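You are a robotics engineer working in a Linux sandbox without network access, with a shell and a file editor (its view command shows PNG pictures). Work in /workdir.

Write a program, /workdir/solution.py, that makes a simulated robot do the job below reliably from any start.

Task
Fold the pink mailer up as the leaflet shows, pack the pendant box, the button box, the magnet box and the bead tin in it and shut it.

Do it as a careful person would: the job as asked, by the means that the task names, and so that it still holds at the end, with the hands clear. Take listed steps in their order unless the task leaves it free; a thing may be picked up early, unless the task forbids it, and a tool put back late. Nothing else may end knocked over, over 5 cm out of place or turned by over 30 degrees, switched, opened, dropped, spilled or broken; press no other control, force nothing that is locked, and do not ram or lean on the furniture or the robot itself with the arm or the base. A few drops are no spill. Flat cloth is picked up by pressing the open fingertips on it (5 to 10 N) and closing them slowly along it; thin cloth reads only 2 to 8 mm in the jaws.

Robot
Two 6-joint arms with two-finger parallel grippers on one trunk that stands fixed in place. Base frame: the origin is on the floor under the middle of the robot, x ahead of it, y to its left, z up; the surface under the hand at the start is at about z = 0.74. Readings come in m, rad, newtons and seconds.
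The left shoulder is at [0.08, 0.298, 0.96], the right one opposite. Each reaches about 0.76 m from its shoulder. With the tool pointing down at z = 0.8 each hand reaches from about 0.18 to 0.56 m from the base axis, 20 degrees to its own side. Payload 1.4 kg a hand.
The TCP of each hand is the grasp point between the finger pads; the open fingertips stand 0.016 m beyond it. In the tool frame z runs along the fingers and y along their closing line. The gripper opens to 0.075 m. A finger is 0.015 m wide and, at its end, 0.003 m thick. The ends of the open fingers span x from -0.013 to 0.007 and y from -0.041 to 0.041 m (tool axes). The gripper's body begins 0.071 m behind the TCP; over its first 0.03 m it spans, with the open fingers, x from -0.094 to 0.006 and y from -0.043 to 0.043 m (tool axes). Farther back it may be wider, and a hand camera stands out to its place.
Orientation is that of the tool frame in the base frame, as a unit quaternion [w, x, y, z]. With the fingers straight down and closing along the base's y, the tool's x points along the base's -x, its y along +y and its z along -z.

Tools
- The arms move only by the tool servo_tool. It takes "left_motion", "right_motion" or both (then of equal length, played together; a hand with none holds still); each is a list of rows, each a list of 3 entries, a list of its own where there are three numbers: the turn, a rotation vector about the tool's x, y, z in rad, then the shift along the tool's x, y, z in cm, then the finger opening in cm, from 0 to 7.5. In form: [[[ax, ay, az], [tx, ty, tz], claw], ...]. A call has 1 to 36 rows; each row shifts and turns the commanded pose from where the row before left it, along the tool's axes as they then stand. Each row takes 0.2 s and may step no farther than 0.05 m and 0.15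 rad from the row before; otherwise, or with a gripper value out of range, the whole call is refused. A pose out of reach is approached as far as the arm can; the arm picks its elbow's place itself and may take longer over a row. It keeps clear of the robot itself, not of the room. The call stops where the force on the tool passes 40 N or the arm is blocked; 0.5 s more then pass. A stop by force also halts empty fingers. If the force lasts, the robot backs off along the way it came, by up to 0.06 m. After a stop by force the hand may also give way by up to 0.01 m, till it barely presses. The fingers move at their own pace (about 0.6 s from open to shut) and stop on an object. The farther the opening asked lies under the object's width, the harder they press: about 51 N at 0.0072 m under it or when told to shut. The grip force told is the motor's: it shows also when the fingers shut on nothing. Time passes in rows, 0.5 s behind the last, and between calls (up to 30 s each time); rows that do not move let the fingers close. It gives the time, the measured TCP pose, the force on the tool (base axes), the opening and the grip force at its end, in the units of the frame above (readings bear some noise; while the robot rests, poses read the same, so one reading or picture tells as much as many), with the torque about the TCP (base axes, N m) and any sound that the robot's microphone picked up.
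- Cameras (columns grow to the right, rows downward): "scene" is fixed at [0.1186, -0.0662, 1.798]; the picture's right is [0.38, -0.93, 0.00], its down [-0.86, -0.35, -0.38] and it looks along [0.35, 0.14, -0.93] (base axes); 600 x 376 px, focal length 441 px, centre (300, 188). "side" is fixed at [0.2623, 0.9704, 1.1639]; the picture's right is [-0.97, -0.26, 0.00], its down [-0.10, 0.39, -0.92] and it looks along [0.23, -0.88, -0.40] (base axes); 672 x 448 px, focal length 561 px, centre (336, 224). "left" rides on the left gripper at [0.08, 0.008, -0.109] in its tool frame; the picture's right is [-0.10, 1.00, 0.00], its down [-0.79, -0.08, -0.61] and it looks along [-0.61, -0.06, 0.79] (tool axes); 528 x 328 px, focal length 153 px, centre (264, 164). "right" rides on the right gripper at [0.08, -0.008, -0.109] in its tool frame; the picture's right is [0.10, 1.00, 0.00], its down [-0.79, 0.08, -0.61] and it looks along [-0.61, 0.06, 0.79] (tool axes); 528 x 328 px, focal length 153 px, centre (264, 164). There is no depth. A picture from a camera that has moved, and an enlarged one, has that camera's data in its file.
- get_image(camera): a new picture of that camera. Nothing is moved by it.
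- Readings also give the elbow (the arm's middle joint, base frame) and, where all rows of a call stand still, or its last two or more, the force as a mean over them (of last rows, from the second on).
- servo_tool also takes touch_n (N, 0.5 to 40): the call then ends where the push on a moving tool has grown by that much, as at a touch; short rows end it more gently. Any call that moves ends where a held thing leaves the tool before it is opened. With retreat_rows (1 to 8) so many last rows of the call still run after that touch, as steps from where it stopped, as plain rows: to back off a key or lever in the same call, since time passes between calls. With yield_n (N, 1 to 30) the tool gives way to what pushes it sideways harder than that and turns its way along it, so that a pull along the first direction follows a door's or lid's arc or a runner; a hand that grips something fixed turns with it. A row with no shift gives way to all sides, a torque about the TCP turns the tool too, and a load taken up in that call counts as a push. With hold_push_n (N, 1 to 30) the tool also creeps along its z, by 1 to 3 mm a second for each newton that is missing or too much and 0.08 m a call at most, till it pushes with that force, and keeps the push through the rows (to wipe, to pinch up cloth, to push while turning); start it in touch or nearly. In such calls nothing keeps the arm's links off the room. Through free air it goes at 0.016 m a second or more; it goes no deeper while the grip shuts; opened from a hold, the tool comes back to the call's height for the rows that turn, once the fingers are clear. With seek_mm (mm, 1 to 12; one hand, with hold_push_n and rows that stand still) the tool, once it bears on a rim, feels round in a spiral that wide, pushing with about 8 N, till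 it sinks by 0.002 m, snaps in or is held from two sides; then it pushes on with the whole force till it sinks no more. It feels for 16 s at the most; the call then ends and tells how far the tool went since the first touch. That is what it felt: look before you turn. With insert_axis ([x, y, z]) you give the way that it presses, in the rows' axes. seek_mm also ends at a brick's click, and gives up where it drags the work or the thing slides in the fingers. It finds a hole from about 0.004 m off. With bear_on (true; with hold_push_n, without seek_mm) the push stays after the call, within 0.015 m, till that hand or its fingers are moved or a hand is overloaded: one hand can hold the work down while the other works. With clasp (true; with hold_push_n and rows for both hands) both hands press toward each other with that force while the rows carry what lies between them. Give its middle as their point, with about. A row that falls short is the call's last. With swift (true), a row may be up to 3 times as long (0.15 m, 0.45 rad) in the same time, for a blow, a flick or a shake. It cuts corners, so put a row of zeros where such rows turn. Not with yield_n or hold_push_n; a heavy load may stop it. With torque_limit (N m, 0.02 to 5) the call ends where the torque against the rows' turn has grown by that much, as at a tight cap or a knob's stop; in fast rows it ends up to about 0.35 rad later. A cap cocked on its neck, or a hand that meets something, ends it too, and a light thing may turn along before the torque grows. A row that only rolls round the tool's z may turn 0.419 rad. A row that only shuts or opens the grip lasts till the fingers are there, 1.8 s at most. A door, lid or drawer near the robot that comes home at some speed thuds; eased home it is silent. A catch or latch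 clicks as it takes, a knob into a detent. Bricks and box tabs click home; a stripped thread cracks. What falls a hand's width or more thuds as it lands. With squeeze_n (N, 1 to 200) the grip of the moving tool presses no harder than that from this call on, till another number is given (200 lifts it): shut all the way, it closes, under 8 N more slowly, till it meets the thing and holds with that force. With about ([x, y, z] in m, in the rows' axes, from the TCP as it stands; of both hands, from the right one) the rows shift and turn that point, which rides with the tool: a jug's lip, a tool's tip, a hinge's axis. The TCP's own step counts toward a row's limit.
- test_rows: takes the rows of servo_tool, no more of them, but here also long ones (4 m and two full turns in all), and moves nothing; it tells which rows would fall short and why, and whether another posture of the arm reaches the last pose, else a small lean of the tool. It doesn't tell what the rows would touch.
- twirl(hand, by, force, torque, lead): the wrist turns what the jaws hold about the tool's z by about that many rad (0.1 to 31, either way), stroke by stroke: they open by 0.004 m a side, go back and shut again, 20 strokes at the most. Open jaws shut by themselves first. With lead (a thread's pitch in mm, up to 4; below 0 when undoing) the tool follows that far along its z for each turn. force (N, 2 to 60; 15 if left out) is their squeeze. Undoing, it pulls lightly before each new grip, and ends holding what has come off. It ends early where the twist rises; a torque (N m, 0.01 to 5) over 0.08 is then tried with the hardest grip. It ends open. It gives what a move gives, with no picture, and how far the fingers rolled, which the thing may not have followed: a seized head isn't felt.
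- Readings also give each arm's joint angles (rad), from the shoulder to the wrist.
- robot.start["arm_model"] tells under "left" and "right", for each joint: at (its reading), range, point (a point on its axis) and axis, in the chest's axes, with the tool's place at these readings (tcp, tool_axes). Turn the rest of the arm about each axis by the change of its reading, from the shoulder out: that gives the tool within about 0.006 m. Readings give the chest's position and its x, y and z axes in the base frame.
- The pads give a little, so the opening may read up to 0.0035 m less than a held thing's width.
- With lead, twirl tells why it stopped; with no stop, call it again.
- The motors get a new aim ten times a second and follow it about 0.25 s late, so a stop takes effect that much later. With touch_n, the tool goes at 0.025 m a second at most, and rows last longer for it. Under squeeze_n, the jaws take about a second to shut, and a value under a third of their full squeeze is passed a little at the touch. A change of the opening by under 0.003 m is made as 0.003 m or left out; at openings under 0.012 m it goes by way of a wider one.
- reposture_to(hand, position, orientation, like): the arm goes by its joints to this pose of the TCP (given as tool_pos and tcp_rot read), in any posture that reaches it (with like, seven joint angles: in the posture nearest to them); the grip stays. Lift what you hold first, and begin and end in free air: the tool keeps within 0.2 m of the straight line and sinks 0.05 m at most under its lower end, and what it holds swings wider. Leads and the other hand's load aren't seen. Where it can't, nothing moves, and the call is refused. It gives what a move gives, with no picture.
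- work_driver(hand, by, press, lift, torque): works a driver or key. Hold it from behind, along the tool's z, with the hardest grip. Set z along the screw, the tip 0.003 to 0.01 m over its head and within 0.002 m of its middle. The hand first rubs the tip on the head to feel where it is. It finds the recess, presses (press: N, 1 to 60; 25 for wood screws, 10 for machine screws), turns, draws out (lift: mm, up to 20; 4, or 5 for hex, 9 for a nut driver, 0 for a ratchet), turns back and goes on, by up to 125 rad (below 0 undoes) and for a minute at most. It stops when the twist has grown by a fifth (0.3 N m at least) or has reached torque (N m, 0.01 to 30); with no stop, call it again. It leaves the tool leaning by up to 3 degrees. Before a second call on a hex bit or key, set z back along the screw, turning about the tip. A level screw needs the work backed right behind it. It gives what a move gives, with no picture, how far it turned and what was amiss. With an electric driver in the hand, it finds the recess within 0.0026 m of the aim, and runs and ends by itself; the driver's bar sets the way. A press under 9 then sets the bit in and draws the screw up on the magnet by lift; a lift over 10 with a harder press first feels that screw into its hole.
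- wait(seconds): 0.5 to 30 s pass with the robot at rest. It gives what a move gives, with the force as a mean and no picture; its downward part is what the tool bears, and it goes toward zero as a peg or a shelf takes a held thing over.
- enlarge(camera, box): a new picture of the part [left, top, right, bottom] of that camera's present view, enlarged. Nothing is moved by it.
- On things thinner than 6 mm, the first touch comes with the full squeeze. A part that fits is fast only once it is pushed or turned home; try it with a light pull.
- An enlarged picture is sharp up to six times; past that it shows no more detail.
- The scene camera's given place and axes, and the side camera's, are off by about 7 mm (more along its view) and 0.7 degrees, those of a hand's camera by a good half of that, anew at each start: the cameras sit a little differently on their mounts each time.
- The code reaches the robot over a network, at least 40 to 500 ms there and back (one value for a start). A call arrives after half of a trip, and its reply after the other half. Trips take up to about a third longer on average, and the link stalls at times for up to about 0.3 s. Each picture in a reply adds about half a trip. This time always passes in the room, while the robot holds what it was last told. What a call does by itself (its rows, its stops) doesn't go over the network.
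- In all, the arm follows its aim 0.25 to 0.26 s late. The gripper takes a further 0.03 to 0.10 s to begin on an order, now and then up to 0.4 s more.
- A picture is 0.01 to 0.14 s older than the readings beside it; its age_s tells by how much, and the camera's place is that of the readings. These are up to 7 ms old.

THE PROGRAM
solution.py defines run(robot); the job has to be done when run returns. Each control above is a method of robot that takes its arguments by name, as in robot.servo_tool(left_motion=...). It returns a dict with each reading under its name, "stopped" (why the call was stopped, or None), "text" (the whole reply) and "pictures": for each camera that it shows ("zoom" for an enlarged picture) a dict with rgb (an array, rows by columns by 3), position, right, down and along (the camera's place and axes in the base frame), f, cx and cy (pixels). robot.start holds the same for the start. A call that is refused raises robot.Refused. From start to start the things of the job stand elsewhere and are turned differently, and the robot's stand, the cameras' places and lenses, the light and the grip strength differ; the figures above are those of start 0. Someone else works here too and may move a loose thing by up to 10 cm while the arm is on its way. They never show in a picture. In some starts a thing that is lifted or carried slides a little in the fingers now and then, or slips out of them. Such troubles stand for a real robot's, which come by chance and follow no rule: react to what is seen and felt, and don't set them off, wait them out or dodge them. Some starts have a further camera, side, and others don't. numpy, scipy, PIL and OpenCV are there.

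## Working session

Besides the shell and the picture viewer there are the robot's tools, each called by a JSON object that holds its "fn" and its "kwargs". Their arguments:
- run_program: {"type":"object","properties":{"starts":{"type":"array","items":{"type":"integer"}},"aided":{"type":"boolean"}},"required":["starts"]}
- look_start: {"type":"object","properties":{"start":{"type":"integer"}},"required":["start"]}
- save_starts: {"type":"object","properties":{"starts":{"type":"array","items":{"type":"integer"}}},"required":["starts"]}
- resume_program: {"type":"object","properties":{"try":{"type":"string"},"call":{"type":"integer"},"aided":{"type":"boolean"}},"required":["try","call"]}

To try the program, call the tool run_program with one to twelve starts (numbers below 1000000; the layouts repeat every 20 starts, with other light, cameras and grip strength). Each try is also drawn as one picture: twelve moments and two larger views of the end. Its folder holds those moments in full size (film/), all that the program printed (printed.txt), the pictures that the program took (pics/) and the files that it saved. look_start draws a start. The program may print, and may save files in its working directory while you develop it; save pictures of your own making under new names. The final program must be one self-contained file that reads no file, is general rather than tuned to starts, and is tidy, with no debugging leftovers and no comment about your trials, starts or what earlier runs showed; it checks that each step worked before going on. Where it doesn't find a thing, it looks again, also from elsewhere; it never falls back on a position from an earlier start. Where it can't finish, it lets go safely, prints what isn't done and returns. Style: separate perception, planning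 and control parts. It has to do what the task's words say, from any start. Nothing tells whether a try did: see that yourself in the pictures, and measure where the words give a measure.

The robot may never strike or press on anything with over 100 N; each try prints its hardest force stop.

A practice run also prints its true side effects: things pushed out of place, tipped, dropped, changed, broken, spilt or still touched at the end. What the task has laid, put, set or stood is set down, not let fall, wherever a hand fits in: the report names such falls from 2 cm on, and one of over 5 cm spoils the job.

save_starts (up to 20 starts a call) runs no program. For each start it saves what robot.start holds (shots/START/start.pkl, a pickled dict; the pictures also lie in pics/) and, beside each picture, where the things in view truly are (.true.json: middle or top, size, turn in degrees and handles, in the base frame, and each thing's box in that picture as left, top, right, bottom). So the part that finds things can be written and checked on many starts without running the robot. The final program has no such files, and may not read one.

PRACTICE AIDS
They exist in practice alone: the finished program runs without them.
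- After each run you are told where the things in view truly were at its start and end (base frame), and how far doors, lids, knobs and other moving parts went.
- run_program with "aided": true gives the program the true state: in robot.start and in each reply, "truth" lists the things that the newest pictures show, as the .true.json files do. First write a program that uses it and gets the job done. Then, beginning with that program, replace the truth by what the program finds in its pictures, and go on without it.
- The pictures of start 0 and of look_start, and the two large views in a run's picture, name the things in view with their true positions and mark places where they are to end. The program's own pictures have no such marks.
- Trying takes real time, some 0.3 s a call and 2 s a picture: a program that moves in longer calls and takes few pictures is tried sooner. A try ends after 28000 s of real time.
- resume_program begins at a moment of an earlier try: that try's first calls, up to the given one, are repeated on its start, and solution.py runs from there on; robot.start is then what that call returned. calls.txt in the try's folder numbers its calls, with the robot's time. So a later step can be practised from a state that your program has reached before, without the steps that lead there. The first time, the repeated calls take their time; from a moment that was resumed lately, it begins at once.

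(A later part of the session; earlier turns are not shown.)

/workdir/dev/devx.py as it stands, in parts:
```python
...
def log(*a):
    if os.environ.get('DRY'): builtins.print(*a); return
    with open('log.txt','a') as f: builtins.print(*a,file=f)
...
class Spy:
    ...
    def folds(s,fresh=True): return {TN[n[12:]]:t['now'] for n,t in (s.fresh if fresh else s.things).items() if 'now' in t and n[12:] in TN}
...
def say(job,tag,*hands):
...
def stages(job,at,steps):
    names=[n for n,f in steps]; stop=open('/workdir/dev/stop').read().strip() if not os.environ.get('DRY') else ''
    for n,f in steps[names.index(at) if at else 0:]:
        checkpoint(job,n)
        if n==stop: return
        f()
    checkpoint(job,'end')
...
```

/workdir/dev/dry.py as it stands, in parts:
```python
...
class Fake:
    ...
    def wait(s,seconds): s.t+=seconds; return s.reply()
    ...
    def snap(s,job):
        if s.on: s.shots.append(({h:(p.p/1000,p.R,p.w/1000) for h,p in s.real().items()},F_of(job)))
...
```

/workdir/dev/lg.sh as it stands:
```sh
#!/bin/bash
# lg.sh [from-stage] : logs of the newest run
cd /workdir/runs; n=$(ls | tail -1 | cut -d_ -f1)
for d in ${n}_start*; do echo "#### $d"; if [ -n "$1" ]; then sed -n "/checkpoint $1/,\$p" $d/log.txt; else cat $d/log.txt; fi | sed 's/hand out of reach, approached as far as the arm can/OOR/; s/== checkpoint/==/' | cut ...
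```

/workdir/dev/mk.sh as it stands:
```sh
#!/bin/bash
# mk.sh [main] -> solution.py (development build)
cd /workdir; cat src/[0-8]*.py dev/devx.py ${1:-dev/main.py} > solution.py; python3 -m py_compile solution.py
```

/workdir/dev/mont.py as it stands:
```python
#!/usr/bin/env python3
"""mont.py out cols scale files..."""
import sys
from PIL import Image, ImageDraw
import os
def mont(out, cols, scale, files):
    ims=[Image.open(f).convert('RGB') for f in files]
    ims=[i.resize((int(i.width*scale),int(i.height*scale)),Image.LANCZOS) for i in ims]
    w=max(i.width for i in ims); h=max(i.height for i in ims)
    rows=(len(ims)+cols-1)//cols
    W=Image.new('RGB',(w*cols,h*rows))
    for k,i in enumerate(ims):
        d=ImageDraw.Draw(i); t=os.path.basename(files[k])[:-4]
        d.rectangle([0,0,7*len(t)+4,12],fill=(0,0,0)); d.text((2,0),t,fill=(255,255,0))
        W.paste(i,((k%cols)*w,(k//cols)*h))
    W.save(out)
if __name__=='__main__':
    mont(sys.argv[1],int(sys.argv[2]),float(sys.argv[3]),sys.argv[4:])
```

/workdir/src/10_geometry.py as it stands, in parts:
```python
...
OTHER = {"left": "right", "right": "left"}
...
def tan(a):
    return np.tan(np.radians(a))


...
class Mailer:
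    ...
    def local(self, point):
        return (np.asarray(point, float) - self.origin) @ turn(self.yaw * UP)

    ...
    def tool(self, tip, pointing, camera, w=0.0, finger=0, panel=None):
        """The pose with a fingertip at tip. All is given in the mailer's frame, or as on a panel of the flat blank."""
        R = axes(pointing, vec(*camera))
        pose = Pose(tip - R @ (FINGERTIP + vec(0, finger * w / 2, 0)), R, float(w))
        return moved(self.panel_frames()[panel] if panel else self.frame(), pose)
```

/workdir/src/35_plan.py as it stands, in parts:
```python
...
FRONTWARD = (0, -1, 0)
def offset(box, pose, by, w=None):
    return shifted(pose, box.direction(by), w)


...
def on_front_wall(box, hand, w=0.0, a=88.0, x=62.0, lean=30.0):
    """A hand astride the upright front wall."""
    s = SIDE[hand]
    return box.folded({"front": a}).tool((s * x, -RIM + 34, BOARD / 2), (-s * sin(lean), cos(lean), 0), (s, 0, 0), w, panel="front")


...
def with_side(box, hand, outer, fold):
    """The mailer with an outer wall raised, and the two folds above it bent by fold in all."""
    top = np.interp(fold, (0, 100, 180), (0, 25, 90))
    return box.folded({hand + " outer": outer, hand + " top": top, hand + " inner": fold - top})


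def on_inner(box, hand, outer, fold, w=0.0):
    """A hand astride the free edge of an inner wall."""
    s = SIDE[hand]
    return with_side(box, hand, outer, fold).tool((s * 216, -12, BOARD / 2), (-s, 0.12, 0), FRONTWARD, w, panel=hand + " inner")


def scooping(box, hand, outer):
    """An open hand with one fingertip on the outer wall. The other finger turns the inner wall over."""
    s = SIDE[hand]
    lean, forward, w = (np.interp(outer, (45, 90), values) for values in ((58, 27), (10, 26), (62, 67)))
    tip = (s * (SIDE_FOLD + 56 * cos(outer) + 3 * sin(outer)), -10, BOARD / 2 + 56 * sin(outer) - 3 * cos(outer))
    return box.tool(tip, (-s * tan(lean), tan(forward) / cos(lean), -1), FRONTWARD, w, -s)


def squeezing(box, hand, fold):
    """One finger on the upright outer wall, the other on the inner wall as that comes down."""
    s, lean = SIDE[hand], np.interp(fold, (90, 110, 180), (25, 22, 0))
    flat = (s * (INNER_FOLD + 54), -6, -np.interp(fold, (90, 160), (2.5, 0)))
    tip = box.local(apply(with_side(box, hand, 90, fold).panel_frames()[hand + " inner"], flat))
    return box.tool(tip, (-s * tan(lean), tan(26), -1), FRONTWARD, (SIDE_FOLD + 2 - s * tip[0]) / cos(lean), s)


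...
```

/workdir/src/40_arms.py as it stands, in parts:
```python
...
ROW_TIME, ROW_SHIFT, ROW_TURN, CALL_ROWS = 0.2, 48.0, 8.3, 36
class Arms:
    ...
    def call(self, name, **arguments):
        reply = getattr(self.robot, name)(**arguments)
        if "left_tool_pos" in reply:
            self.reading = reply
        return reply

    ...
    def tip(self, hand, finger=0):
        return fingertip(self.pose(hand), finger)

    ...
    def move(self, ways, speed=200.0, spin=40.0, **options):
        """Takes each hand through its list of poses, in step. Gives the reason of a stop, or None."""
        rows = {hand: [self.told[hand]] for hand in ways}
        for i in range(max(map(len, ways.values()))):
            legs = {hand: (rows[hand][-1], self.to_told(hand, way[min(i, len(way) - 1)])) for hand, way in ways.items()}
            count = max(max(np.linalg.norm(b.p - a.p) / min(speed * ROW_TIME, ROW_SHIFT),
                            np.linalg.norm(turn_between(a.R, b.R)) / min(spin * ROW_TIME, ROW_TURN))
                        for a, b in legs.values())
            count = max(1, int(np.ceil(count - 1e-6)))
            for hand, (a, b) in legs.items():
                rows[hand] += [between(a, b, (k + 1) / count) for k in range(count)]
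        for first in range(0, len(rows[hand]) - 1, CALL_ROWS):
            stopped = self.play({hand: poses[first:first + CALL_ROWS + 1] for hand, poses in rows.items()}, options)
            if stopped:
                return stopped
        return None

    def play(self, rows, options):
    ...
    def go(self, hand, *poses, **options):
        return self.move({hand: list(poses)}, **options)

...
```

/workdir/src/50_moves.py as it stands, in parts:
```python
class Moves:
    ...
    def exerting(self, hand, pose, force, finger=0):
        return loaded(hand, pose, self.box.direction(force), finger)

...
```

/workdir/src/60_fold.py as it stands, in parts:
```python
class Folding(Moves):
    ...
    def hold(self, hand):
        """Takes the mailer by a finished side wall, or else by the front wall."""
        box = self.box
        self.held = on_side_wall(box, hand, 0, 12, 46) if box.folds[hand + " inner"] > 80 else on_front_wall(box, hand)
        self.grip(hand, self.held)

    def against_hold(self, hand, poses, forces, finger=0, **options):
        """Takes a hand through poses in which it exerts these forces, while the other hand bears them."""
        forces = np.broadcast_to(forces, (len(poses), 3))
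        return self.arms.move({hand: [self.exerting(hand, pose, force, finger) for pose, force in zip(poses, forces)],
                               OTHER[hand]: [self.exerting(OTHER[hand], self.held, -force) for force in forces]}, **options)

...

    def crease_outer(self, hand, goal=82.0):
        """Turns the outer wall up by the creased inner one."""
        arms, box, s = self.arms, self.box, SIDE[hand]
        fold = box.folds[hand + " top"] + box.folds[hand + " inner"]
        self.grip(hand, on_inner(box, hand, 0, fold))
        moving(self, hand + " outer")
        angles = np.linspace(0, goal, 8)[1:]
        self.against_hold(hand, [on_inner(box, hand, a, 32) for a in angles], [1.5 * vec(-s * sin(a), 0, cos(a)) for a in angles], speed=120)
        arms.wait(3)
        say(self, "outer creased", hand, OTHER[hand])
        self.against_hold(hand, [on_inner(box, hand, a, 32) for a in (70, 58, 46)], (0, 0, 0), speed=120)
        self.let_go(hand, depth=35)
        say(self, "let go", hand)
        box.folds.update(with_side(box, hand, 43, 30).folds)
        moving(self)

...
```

View /workdir/pics/m.png

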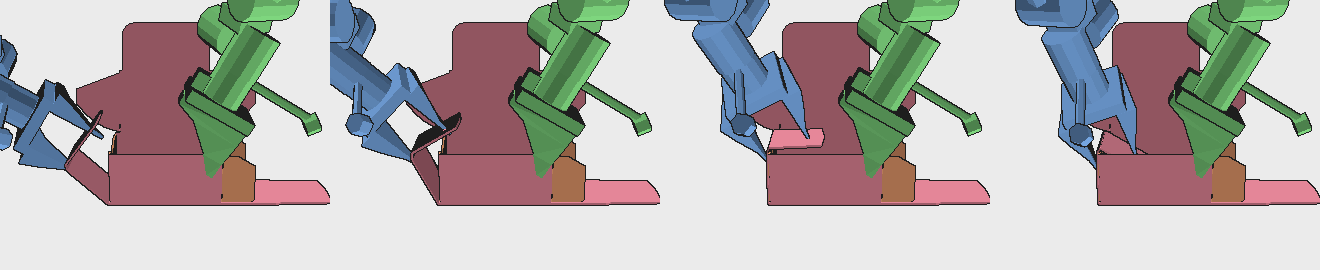

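```bash
cd /workdir; sed -i 's/(-s, 0.12, 0), FRONTWARD/(-s, 0.36, 0), FRONTWARD/' src/35_plan.py
python3 - <<'E'
s=open('/workdir/src/60_fold.py').read()
s=s.replace("goal=82.0","goal=78.0").replace("[on_inner(box, hand, a, 32) for a in angles]","[on_inner(box, hand, a, 34 - a / 6) for a in angles]").replace("[on_inner(box, hand, a, 32) for a in (70, 58, 46)]","[on_inner(box, hand, a, 34 - a / 6) for a in (66, 55, 44)]").replace("with_side(box, hand, 43, 30)","with_side(box, hand, 41, 27)")
open('/workdir/src/60_fold.py','w').write(s)
E
dev/mk.sh; python3 dev/dry.py 335 0 -90 lside,rside; echo rears > dev/stop
```

```text
{'left': array([0., 0., 0., 0., 0., 0., 0., 0., 0.]), 'right': array([0., 0., 0., 0., 0., 0., 0., 0., 0.])}
== lside t209
  !grip:864 r FW -6 f+@1/1; r RFE -5 f+@1/1
  !grip:864 l LIW -2 f+@1/1
  !against_hold:1062 l LFE -2 f+@8/9
  !against_hold:1062 l LBE 1 f+@4/4
  !against_hold:1062 l LFE -7 f+@4/4
== rside t320
  !grip:864 l LFE -2 f+@1/1; l LBE -2 f+@1/1; l LOW -5 f+@1/1; l LIW -5 f-@1/1
  !grip:864 r RIW -2 f-@1/1
  !against_hold:1062 l LFE -7 f+@14/14; l LOW -9 f+@14/14
  !against_hold:1062 l LIW -9 f+@6/9; r RFE -2 f-@8/9
  !against_hold:1062 r RBE 1 f-@4/4
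  !against_hold:1062 r RFE -7 f-@4/4
time 361
```

{"fn": "resume_program", "kwargs": {"try": "034_start16", "call": 133, "aided": true}}

```text
start 16: the program ran to its end; ended at 299 s after 25 calls; force stops 0; side effects: order box right inner is still touched; order box left side is still touched; order box left inner is still touched; order box front is still touched; picture: runs/036_start16/film.png
truly, at the start (base frame, m): pink mailer middle [0.384, 0.004, 0.741], turned -94.0 degrees; pendant box middle [0.564, 0.199, 0.748], turned 64.0 degrees; pink mailer inside top [0.388, 0.003, 0.743], turned -94.0 degrees; button box middle [0.535, 0.317, 0.748], turned 130.0 degrees; magnet box middle [0.49, -0.245, 0.748], turned 169.0 degrees; bead tin middle [0.35, -0.351, 0.748], turned 58.0 degrees; pink mailer left inner wall middle [0.396, 0.208, 0.741], turned to 0.0 degrees (shut 90.0, open 0.0); pink mailer left wall top middle [0.394, 0.167, 0.741], turned to 0.0 degrees (shut 90.0, open 0.0); pink mailer right inner wall middle [0.371, -0.201, 0.741], turned to 0.0 degrees (shut 90.0, open 0.0); pink mailer left front ear middle [0.302, 0.112, 0.741], turned to -0.0 degrees (shut 90.0, open 0.0); pink mailer left outer wall middle [0.391, 0.125, 0.741], turned to -0.0 degrees (shut 90.0, open 0.0); pink mailer right wall top middle [0.374, -0.16, 0.741], turned to 0.0 degrees (shut 90.0, open 0.0)
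truly, at the end (base frame, m): pink mailer middle [0.367, 0.225, 0.859], turned -141.0 degrees; pendant box middle [0.564, 0.199, 0.748], turned 64.0 degrees; pink mailer inside top [0.37, 0.222, 0.858], turned -141.0 degrees; button box middle [0.535, 0.317, 0.748], turned 130.0 degrees; magnet box middle [0.506, -0.248, 0.748], turned 166.0 degrees; bead tin middle [0.35, -0.351, 0.748], turned 58.0 degrees; pink mailer left inner wall middle [0.433, 0.248, 0.914], turned to 121.7 degrees (shut 90.0, open 0.0); pink mailer left outer wall middle [0.437, 0.254, 0.912], turned to 90.4 degrees (shut 90.0, open 0.0); pink mailer left front ear middle [0.414, 0.27, 0.929], turned to 89.9 degrees (shut 90.0, open 0.0); pink mailer left wall top middle [0.441, 0.229, 0.944], turned to 57.9 degrees (shut 90.0, open 0.0); pink mailer left back ear middle [0.463, 0.224, 0.892], turned to 90.0 degrees (shut 90.0, open 0.0); pink mailer front wall middle [0.338, 0.236, 0.919], turned to 84.1 degrees (shut 90.0, open 0.0); pink mailer back wall middle [0.415, 0.167, 0.854], turned to 67.3 degrees (shut 90.0, open 0.0); pink mailer left lid wing middle [0.526, 0.164, 0.928], turned to 1.0 degrees (shut 90.0, open 0.0); pink mailer lid middle [0.451, 0.102, 0.902], turned to -0.4 degrees (shut 90.0, open 0.0); pink mailer right front ear middle [0.26, 0.175, 0.891], turned to -1.8 degrees (shut 90.0, open 0.0)
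truly, parts that move: pink mailer left inner wall turns from 90 (shut) to 0 (open) degrees: 0 at the start, 0 to 123.5 on the way, 121.7 at the end; pink mailer left wall top turns from 90 (shut) to 0 (open) degrees: 0 at the start, 0 to 58.1 on the way, 57.9 at the end; pink mailer right inner wall turns from 90 (shut) to 0 (open) degrees: 0 at the start, 0 to 1.1 on the way, 1 at the end; pink mailer left front ear turns from 90 (shut) to 0 (open) degrees: -0 at the start, -0 to 93.7 on the way, 89.9 at the end; pink mailer left outer wall turns from 90 (shut) to 0 (open) degrees: -0 at the start, -0.2 to 90.4 on the way, 90.4 at the end; pink mailer right wall top turns from 90 (shut) to 0 (open) degrees: 0 at the start, 0 to 1 on the way, 0.9 at the end; pink mailer right lid wing turns from 90 (shut) to 0 (open) degrees: 0.1 at the start, 0.1 to 0.1 on the way, 0.1 at the end; pink mailer right front ear turns from 90 (shut) to 0 (open) degrees: -1.9 at the start, -1.9 to -1.8 on the way, -1.8 at the end
```

```bash
cd /workdir; dev/lg.sh
```

```text
#### 036_start16
resumed at lside 133
== lside call 133 t252
135 t256 gripped |r 60,-55,44 lag 2,2,0 F -1,0,2 w2 |box -1,-3,2 -0 t0 | LFE=93
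137 t262 gripped |l -212,-12,26 lag 1,0,-2 F 0,0,0 w2 |box -1,-3,2 -0 t0 | LT=3
139 t269 outer creased |l -96,-10,134 lag 9,-1,-2 F -1,-2,1 w2 |r 60,-55,45 lag -2,3,1 F 3,0,0 w2 |box 0,-3,2 -0 t0 | LI=22 LT=6 LO=72 LBE=81
142 t274 let go |l -173,-23,188 lag 1,-1,0 F 1,0,-1 w36 |box 1,-3,2 -0 t0 | LI=24
144 t279 scoop |l -125,-9,40 lag 1,-2,-2 F -1,2,1 w62 |r 60,-55,45 lag -3,3,1 F 1,0,0 w2 |box 0,-3,2 -0 t0 | LT=9 LO=78 LI=35 LBE=84
145 t282 scooped |l -81,-5,62 lag 7,-4,2 F -3,0,1 w68 |r 58,-53,45 lag -9,4,4 F 2,0,1 w2 |box -1,-1,2 -1 t0 | LI=67 LT=20 LO=90 LBE=90
146 t284 roll |l -79,1,40 lag 6,-5,-2 F -3,0,4 w47 |r 60,-52,45 lag -8,2,3 F 2,0,0 w2 |box 2,1,2 -1 t0 | LI=114 BW=69
   [147] stopped in row 4 (left hand): the held thing left the tool; the commanded pose is now the measured one
147 t286 roll |l -79,1,29 lag 0,0,0 F -1,0,3 w8 |r 60,-52,45 lag 0,0,0 F 1,-1,0 w2 |box 1,0,2 -1 t0 | LI=124 LFE=90 LT=56
149 t287 squeezed |l -75,0,29 lag 7,-3,-2 F 0,2,5 w8 | 
154 t295 let go |l -75,-28,125 lag 0,0,2 F -1,1,-2 w36 |box -23,-54,73 -9 t30 | LI=106 LO=88 LT=42 LBE=89 FW=85 LID=0
   see 158 (443,-0,-91.1) sc 0.00 miss [-221.3  -74.7] -49.9 FW=84/84 BW=82/67 LBE=82/90 LO=90/90 LT=90/58 LI=90/122 RBE=0/-4
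== rears call 158 t298
```

```bash
cd /workdir; python3 - <<'E'
s=open('src/40_arms.py').read()
s=s.replace('''        for first in range(0, len(rows[hand]) - 1, CALL_ROWS):
            stopped = self.play({hand: poses[first:first + CALL_ROWS + 1] for hand, poses in rows.items()}, options)
            if stopped:
                return stopped
        return None
''','''        for first in range(0, len(rows[hand]) - 1, CALL_ROWS):
            stopped = self.play({hand: poses[first:first + CALL_ROWS + 1] for hand, poses in rows.items()}, options)
            if stopped:
                return stopped
        return None
''')
s=open('dev/main.py').read()
s=s[:s.index('    stages(')]+'''    hand='left'; s=-1
    def pre():
        self=job; arms,box=job.arms,job.box
        self.hold(OTHER[hand])
        self.crease_outer(hand)
        ready = offset(box, scooping(box, hand, 42), (s * 100, 0, 0))
        arms.go(hand, offset(box, ready, (0, 0, 60)), ready)
        self.against_hold(hand, [scooping(box, hand, 42)], (-s * 1.5, 0, 0), -s, speed=100)
        self.against_hold(hand, [scooping(box, hand, a) for a in (52, 62, 72, 81, 90)], [(-s * f, 0, 0) for f in (2, 2.5, 3, 3.5, 4)], -s, speed=70)
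        self.against_hold(hand, [squeezing(box, hand, fold) for fold in (95,105,120,135,150)], (-s * 3, 0, 0), -s, speed=70)
        say(self, "roll", (hand, -s), OTHER[hand])
    def test():
        self=job; arms,box=job.arms,job.box; job.held=on_front_wall(box,'right')
        p=box.tool((-79.8,-12,46),(0,tan(20),-1),FRONTWARD,12)
        self.against_hold(hand,[p._replace(w=24),p._replace(w=16)],(2,0,0),speed=60); say(self,'upright',hand)
        for sq,push in ((8,20),(13,29),(18,30)):
            arms.call('servo_tool',left_motion=[[[0,0,0],[0,0,0],0]]*6,squeeze_n=sq); say(self,'squeeze %d'%sq,hand)
            arms.call('servo_tool',left_motion=[[[0,0,0],[0,0,0],0]]*6,hold_push_n=push); arms.call('get_image',camera='right'); say(self,'push %d'%push,hand)
            log(arms.robot.folds().get('left top'),arms.robot.folds().get('left inner'))
        snap(self,(-80,0,50),200,'scene'); snap(self,(-80,0,50),200)
    stages(job,at,[('lside',pre),('sq',test)])
'''
open('dev/x3.py','w').write(s)
E
dev/mk.sh dev/x3.py
```

```text
(no output)
```

{"fn": "resume_program", "kwargs": {"try": "034_start16", "call": 133, "aided": true}}

```text
start 16: the program ran to its end; ended at 302 s after 25 calls; force stops 0; side effects: order box front is still touched; order box right front ear is still touched; order box left side is still touched; order box left inner is still touched; order box left roll is still touched; picture: runs/037_start16/film.png
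truly, at the start (base frame, m): pink mailer middle [0.384, 0.004, 0.741], turned -94.0 degrees; pendant box middle [0.564, 0.199, 0.748], turned 64.0 degrees; pink mailer inside top [0.388, 0.003, 0.743], turned -94.0 degrees; button box middle [0.535, 0.317, 0.748], turned 130.0 degrees; magnet box middle [0.49, -0.245, 0.748], turned 169.0 degrees; bead tin middle [0.35, -0.351, 0.748], turned 58.0 degrees; pink mailer left inner wall middle [0.396, 0.208, 0.741], turned to 0.0 degrees (shut 90.0, open 0.0); pink mailer left wall top middle [0.394, 0.167, 0.741], turned to 0.0 degrees (shut 90.0, open 0.0); pink mailer right inner wall middle [0.371, -0.201, 0.741], turned to 0.0 degrees (shut 90.0, open 0.0); pink mailer left front ear middle [0.302, 0.112, 0.741], turned to -0.0 degrees (shut 90.0, open 0.0); pink mailer left outer wall middle [0.391, 0.125, 0.741], turned to -0.0 degrees (shut 90.0, open 0.0); pink mailer right wall top middle [0.374, -0.16, 0.741], turned to 0.0 degrees (shut 90.0, open 0.0)
truly, at the end (base frame, m): pink mailer middle [0.435, 0.0, 0.742], turned -92.0 degrees; pendant box middle [0.564, 0.199, 0.748], turned 64.0 degrees; pink mailer inside top [0.439, 0.0, 0.744], turned -92.0 degrees; button box middle [0.535, 0.317, 0.748], turned 130.0 degrees; magnet box middle [0.506, -0.248, 0.748], turned 166.0 degrees; bead tin middle [0.35, -0.351, 0.748], turned 58.0 degrees; pink mailer left outer wall middle [0.437, 0.083, 0.78], turned to 90.1 degrees (shut 90.0, open 0.0); pink mailer left inner wall middle [0.437, 0.077, 0.783], turned to 111.6 degrees (shut 90.0, open 0.0); pink mailer left front ear middle [0.407, 0.081, 0.779], turned to 89.6 degrees (shut 90.0, open 0.0); pink mailer right front ear middle [0.379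, -0.101, 0.78], turned to -1.8 degrees (shut 90.0, open 0.0); pink mailer left back ear middle [0.48, 0.079, 0.784], turned to 89.6 degrees (shut 90.0, open 0.0); pink mailer left wall top middle [0.437, 0.08, 0.82], turned to 68.5 degrees (shut 90.0, open 0.0); pink mailer front wall middle [0.382, 0.001, 0.78], turned to 88.2 degrees (shut 90.0, open 0.0); pink mailer right outer wall middle [0.431, -0.122, 0.743], turned to 0.1 degrees (shut 90.0, open 0.0); pink mailer back wall middle [0.5, -0.002, 0.778], turned to 69.3 degrees (shut 90.0, open 0.0); pink mailer right wall top middle [0.43, -0.164, 0.744], turned to 0.9 degrees (shut 90.0, open 0.0)
truly, parts that move: pink mailer left inner wall turns from 90 (shut) to 0 (open) degrees: 0 at the start, 0 to 129.5 on the way, 111.6 at the end; pink mailer left wall top turns from 90 (shut) to 0 (open) degrees: 0 at the start, 0 to 68.5 on the way, 68.5 at the end; pink mailer right inner wall turns from 90 (shut) to 0 (open) degrees: 0 at the start, 0 to 1.1 on the way, 1 at the end; pink mailer left front ear turns from 90 (shut) to 0 (open) degrees: -0 at the start, -0 to 92.8 on the way, 89.6 at the end; pink mailer left outer wall turns from 90 (shut) to 0 (open) degrees: -0 at the start, -0.2 to 90.4 on the way, 90.1 at the end; pink mailer right wall top turns from 90 (shut) to 0 (open) degrees: 0 at the start, 0 to 1 on the way, 0.9 at the end; pink mailer right lid wing turns from 90 (shut) to 0 (open) degrees: 0.1 at the start, 0.1 to 0.1 on the way, 0.1 at the end; pink mailer right front ear turns from 90 (shut) to 0 (open) degrees: -1.9 at the start, -1.9 to -1.8 on the way, -1.8 at the end
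```

```bash
cd /workdir; dev/lg.sh | tail -n +8; python3 dev/mont.py pics/m.png 3 0.8 $(ls runs/037*/pics/*zoom.png) $(ls runs/037*/pics/*right.png | tail -1)
```

```text
146 t284 roll |l -78,1,35 lag 4,-4,-2 F -2,-2,2 w37 |r 61,-52,45 lag -9,2,4 F 1,0,-2 w2 |box 3,1,2 -1 t0 | LI=130 LO=90 LT=17 LBE=90 BW=69
== sq call 146 t284
   [147] stopped in row 3 (left hand): the held thing left the tool; the commanded pose is now the measured one
147 t287 upright |l -80,-7,47 lag 0,0,0 F 0,0,0 w16 |box -8,-6,8 +1 t2 | LI=124 LFE=90 LT=46
148 t289 squeeze 8 |l -80,-7,46 lag 1,0,1 F -3,-1,0 w13 |box -7,-6,7 +1 t2 | LT=49
150 t291 push 20 |l -77,0,26 lag -3,-7,21 F -1,-2,4 w10 |box 2,-5,2 -0 t0 | LI=121 LT=58
57.8 121.1
151 t294 squeeze 13 |l -77,0,25 lag -3,-7,21 F 0,-1,5 w9 |box 2,-5,2 -0 t0 | LT=60
153 t296 push 29 |l -78,3,12 lag -2,-11,35 F 0,-5,15 w9 |box 2,-5,2 -1 t0 | LI=119
60.9 118.8
154 t298 squeeze 18 |l -77,4,11 lag -2,-11,35 F 0,-4,16 w9 |box 2,-5,2 -1 t0 | LT=61
156 t300 push 30 |l -78,4,7 lag -2,-12,40 F -3,-8,29 w9 |box 2,-4,2 -1 t1 | LI=114 LT=66
66.1 113.8
== end call 158 t300
```

View /workdir/pics/m.png

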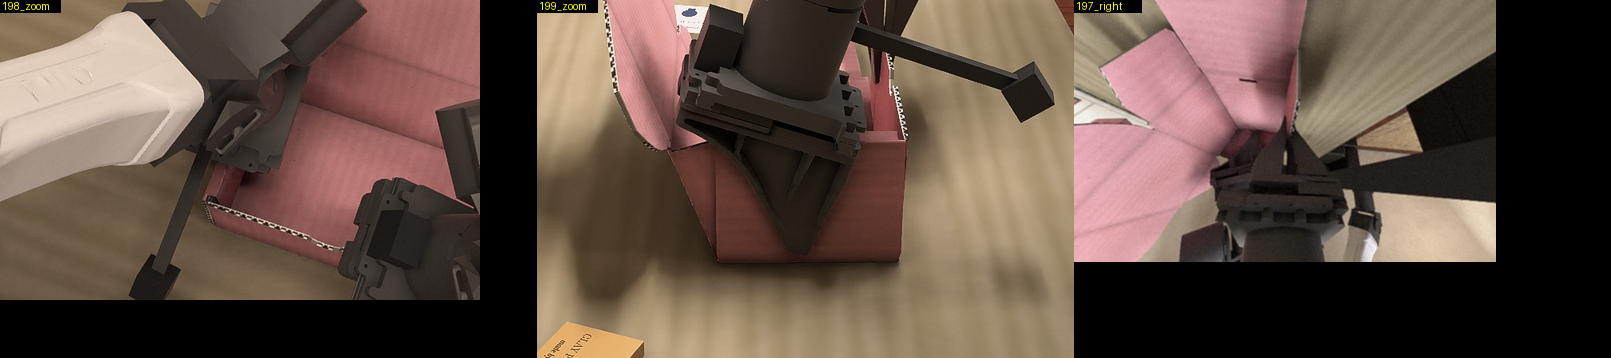

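```bash
cd /workdir
python3 - <<'E'
s=open('dev/x3.py').read()
s=s[:s.index('    def test')]+'''    def test():
        self=job; arms,box=job.arms,job.box; job.held=on_front_wall(box,'right')
        P=lambda z,w:box.tool((-79.8,22,z),(0,tan(38),-1),FRONTWARD,w)
        self.against_hold(hand,[P(32,37)],(2,0,0),speed=60); say(self,'upright',hand)
        for w in (22,15,12):
            self.against_hold(hand,[P(30,w)],(2,0,0),speed=60)
        say(self,'closed',hand)
        for z in (26,22,18):
            arms.go(hand,job.exerting(hand,P(z,12),(2,0,-2)),speed=30); say(self,'z %d'%z,hand)
        z=box.local(arms.tip(hand))[2]
        for f in (12,20,28,35):
            arms.go(hand,job.exerting(hand,P(z-1,12),(2,0,-f)),speed=30); arms.wait(1); arms.call('get_image',camera='right'); say(self,'push %d'%f,hand)
            log(arms.robot.folds().get('left top'),arms.robot.folds().get('left inner'))
        snap(self,(-80,0,50),200)
        arms.go(hand,job.exerting(hand,P(z-1,0),(2,0,-30)),speed=30); arms.wait(1); arms.call('get_image',camera='right'); say(self,'squeeze',hand)
        arms.go(hand,P(z+3,0),speed=30); arms.call('get_image',camera='right'); say(self,'eased',hand)
        arms.go(hand,P(z+3,50),speed=30); arms.wait(2); arms.call('get_image',camera='right'); say(self,'open',hand)
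    stages(job,at,[('lside',pre),('sq',test)])
'''
open('dev/x3.py','w').write(s)
E
dev/mk.sh dev/x3.py
```

```text
(no output)
```

{"fn": "resume_program", "kwargs": {"try": "037_start16", "call": 146, "aided": true}}

```text
start 16: the program ran to its end; ended at 323 s after 28 calls; force stops 0; side effects: order box front is still touched; order box left inner is still touched; order box left roll is still touched; picture: runs/038_start16/film.png
truly, at the start (base frame, m): pink mailer middle [0.384, 0.004, 0.741], turned -94.0 degrees; pendant box middle [0.564, 0.199, 0.748], turned 64.0 degrees; pink mailer inside top [0.388, 0.003, 0.743], turned -94.0 degrees; button box middle [0.535, 0.317, 0.748], turned 130.0 degrees; magnet box middle [0.49, -0.245, 0.748], turned 169.0 degrees; bead tin middle [0.35, -0.351, 0.748], turned 58.0 degrees; pink mailer left inner wall middle [0.396, 0.208, 0.741], turned to 0.0 degrees (shut 90.0, open 0.0); pink mailer left wall top middle [0.394, 0.167, 0.741], turned to 0.0 degrees (shut 90.0, open 0.0); pink mailer right inner wall middle [0.371, -0.201, 0.741], turned to 0.0 degrees (shut 90.0, open 0.0); pink mailer left front ear middle [0.302, 0.112, 0.741], turned to -0.0 degrees (shut 90.0, open 0.0); pink mailer left outer wall middle [0.391, 0.125, 0.741], turned to -0.0 degrees (shut 90.0, open 0.0); pink mailer right wall top middle [0.374, -0.16, 0.741], turned to 0.0 degrees (shut 90.0, open 0.0)
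truly, at the end (base frame, m): pink mailer middle [0.439, 0.004, 0.743], turned -91.0 degrees; pendant box middle [0.564, 0.199, 0.748], turned 64.0 degrees; pink mailer inside top [0.443, 0.004, 0.744], turned -91.0 degrees; button box middle [0.535, 0.317, 0.748], turned 130.0 degrees; magnet box middle [0.506, -0.248, 0.748], turned 167.0 degrees; bead tin middle [0.35, -0.351, 0.748], turned 58.0 degrees; pink mailer left outer wall middle [0.441, 0.088, 0.781], turned to 88.6 degrees (shut 90.0, open 0.0); pink mailer left inner wall middle [0.441, 0.068, 0.789], turned to 100.3 degrees (shut 90.0, open 0.0); pink mailer left back ear middle [0.484, 0.084, 0.784], turned to 88.9 degrees (shut 90.0, open 0.0); pink mailer right front ear middle [0.383, -0.097, 0.781], turned to -1.8 degrees (shut 90.0, open 0.0); pink mailer left front ear middle [0.41, 0.085, 0.782], turned to 89.3 degrees (shut 90.0, open 0.0); pink mailer left wall top middle [0.442, 0.086, 0.822], turned to 57.0 degrees (shut 90.0, open 0.0); pink mailer front wall middle [0.386, 0.005, 0.782], turned to 86.0 degrees (shut 90.0, open 0.0); pink mailer back wall middle [0.505, 0.003, 0.777], turned to 69.7 degrees (shut 90.0, open 0.0); pink mailer right outer wall middle [0.436, -0.118, 0.743], turned to 0.1 degrees (shut 90.0, open 0.0); pink mailer left lid wing middle [0.538, 0.102, 0.859], turned to 0.9 degrees (shut 90.0, open 0.0)
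truly, parts that move: pink mailer left inner wall turns from 90 (shut) to 0 (open) degrees: 0 at the start, 0 to 135.4 on the way, 100.3 at the end; pink mailer left wall top turns from 90 (shut) to 0 (open) degrees: 0 at the start, 0 to 71.5 on the way, 57 at the end; pink mailer right inner wall turns from 90 (shut) to 0 (open) degrees: 0 at the start, 0 to 1.1 on the way, 1 at the end; pink mailer left front ear turns from 90 (shut) to 0 (open) degrees: -0 at the start, -0 to 92.8 on the way, 89.3 at the end; pink mailer left outer wall turns from 90 (shut) to 0 (open) degrees: -0 at the start, -0.2 to 90.4 on the way, 88.6 at the end; pink mailer right wall top turns from 90 (shut) to 0 (open) degrees: 0 at the start, 0 to 1 on the way, 0.9 at the end; pink mailer right lid wing turns from 90 (shut) to 0 (open) degrees: 0.1 at the start, 0.1 to 0.1 on the way, 0.1 at the end; pink mailer right front ear turns from 90 (shut) to 0 (open) degrees: -1.9 at the start, -1.9 to -1.8 on the way, -1.8 at the end
```

```bash
cd /workdir; dev/lg.sh
```

```text
#### 038_start16
resumed at sq 146
== sq call 146 t284
147 t286 upright |l -69,25,35 lag -3,-1,-1 F 0,-1,1 w37 |box -3,3,4 -1 t2 | LI=135 LFE=90 FW=86
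   [148] stopped in row 1 (left hand): the held thing left the tool; the commanded pose is now the measured one
   [149] stopped in row 1 (left hand): the held thing left the tool; the commanded pose is now the measured one
150 t290 closed |l -75,24,31 lag 3,0,1 F -1,0,1 w11 |box 0,2,3 -1 t1 | LI=122 LT=55
151 t291 z 26 |l -74,24,29 lag 1,-4,-5 F -1,-1,4 w10 |box 1,2,2 -1 t1 | LT=57
152 t292 z 22 |l -74,24,26 lag 1,-5,-6 F -2,-1,7 w10 |box 1,3,2 -1 t1 | LI=120
153 t293 z 18 |l -73,25,25 lag -1,-6,-8 F -2,-3,9 w10 |box 4,5,2 -1 t1 | LI=113 LT=66
156 t297 push 12 |l -74,23,23 lag -10,-27,-17 F 2,2,11 w10 |box 3,5,2 -1 t1 | LI=110 LT=69
69.2 109.9
159 t301 push 20 |l -75,18,19 lag -18,-41,-24 F 0,2,20 w10 |box 3,4,2 -1 t1 | 
69.3 109.8
162 t305 push 28 |l -75,15,16 lag -26,-58,-31 F 1,5,23 w10 |box 3,4,2 -1 t1 | 
69.4 109.7
165 t309 push 35 |l -77,12,12 lag -33,-72,-34 F 3,8,26 w10 |box 3,3,2 -1 t1 | 
69.4 109.6
169 t313 squeeze |l -78,12,14 lag -27,-60,-31 F 1,6,24 w9 |box 2,2,2 -1 t1 | LT=71
171 t317 eased |l -79,20,26 lag 0,2,1 F -1,-1,0 w9 |box -1,0,3 -0 t1 | 
174 t322 open |l -77,24,28 lag -3,-2,-1 F 1,-1,-1 w50 |box -2,0,3 -0 t1 | LO=89 LI=100 LT=57
== end call 174 t322
```

```bash
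cd /workdir; ls; ls src dev runs | head -120; wc -l src/*.py dev/*.py
```

```text
__pycache__
dev
log.txt
pics
runs
shots
solution.py
src
start0
dev:
an_or.py
card.py
chk.py
devx.py
dry.py
e1.py
e2.py
e3.py
e4.py
gen_or.py
geom.py
kin0.py
lg.sh
lib0.py
main.py
mk.sh
model.py
mont.py
old_fold.py
or_in.pkl
ov.py
rect0.npy
rect0.py
stop
x1.py
x2.py
x3.py

runs:
002_start0
003_start0
004_start16
005_start16
006_start16
007_start10
008_start16
009_start16
010_start16
011_start16
012_start16
013_start16
014_start16
014_start36
015_start0
016_start16
016_start36
017_start36
018_start16
018_start36
019_start16
019_start36
020_start16
020_start36
021_start16
021_start36
022_start16
023_start16
023_start36
024_start16
024_start8
025_start16
025_start36
026_start16
026_start28
026_start57
027_start16
027_start8
028_start16
029_start16
030_start16
031_start16
032_start16
033_start16
034_start16
035_start16
036_start16
037_start16
038_start16

src:
00_head.py
10_geometry.py
20_vision.py
30_eyes.py
35_plan.py
40_arms.py
50_moves.py
60_fold.py
80_job.py
     9 src/00_head.py
   240 src/10_geometry.py
   305 src/20_vision.py
    56 src/30_eyes.py
   119 src/35_plan.py
   105 src/40_arms.py
    70 src/50_moves.py
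   209 src/60_fold.py
    14 src/80_job.py
    13 dev/an_or.py
    79 dev/card.py
    31 dev/chk.py
   116 dev/devx.py
    80 dev/dry.py
    27 dev/e1.py
    19 dev/e2.py
    14 dev/e3.py
    14 dev/e4.py
    22 dev/gen_or.py
    18 dev/geom.py
    14 dev/kin0.py
   133 dev/lib0.py
    27 dev/main.py
    80 dev/model.py
    18 dev/mont.py
   302 dev/old_fold.py
     9 dev/ov.py
    30 dev/rect0.py
    21 dev/x1.py
    23 dev/x2.py
    55 dev/x3.py
  2272 total
```

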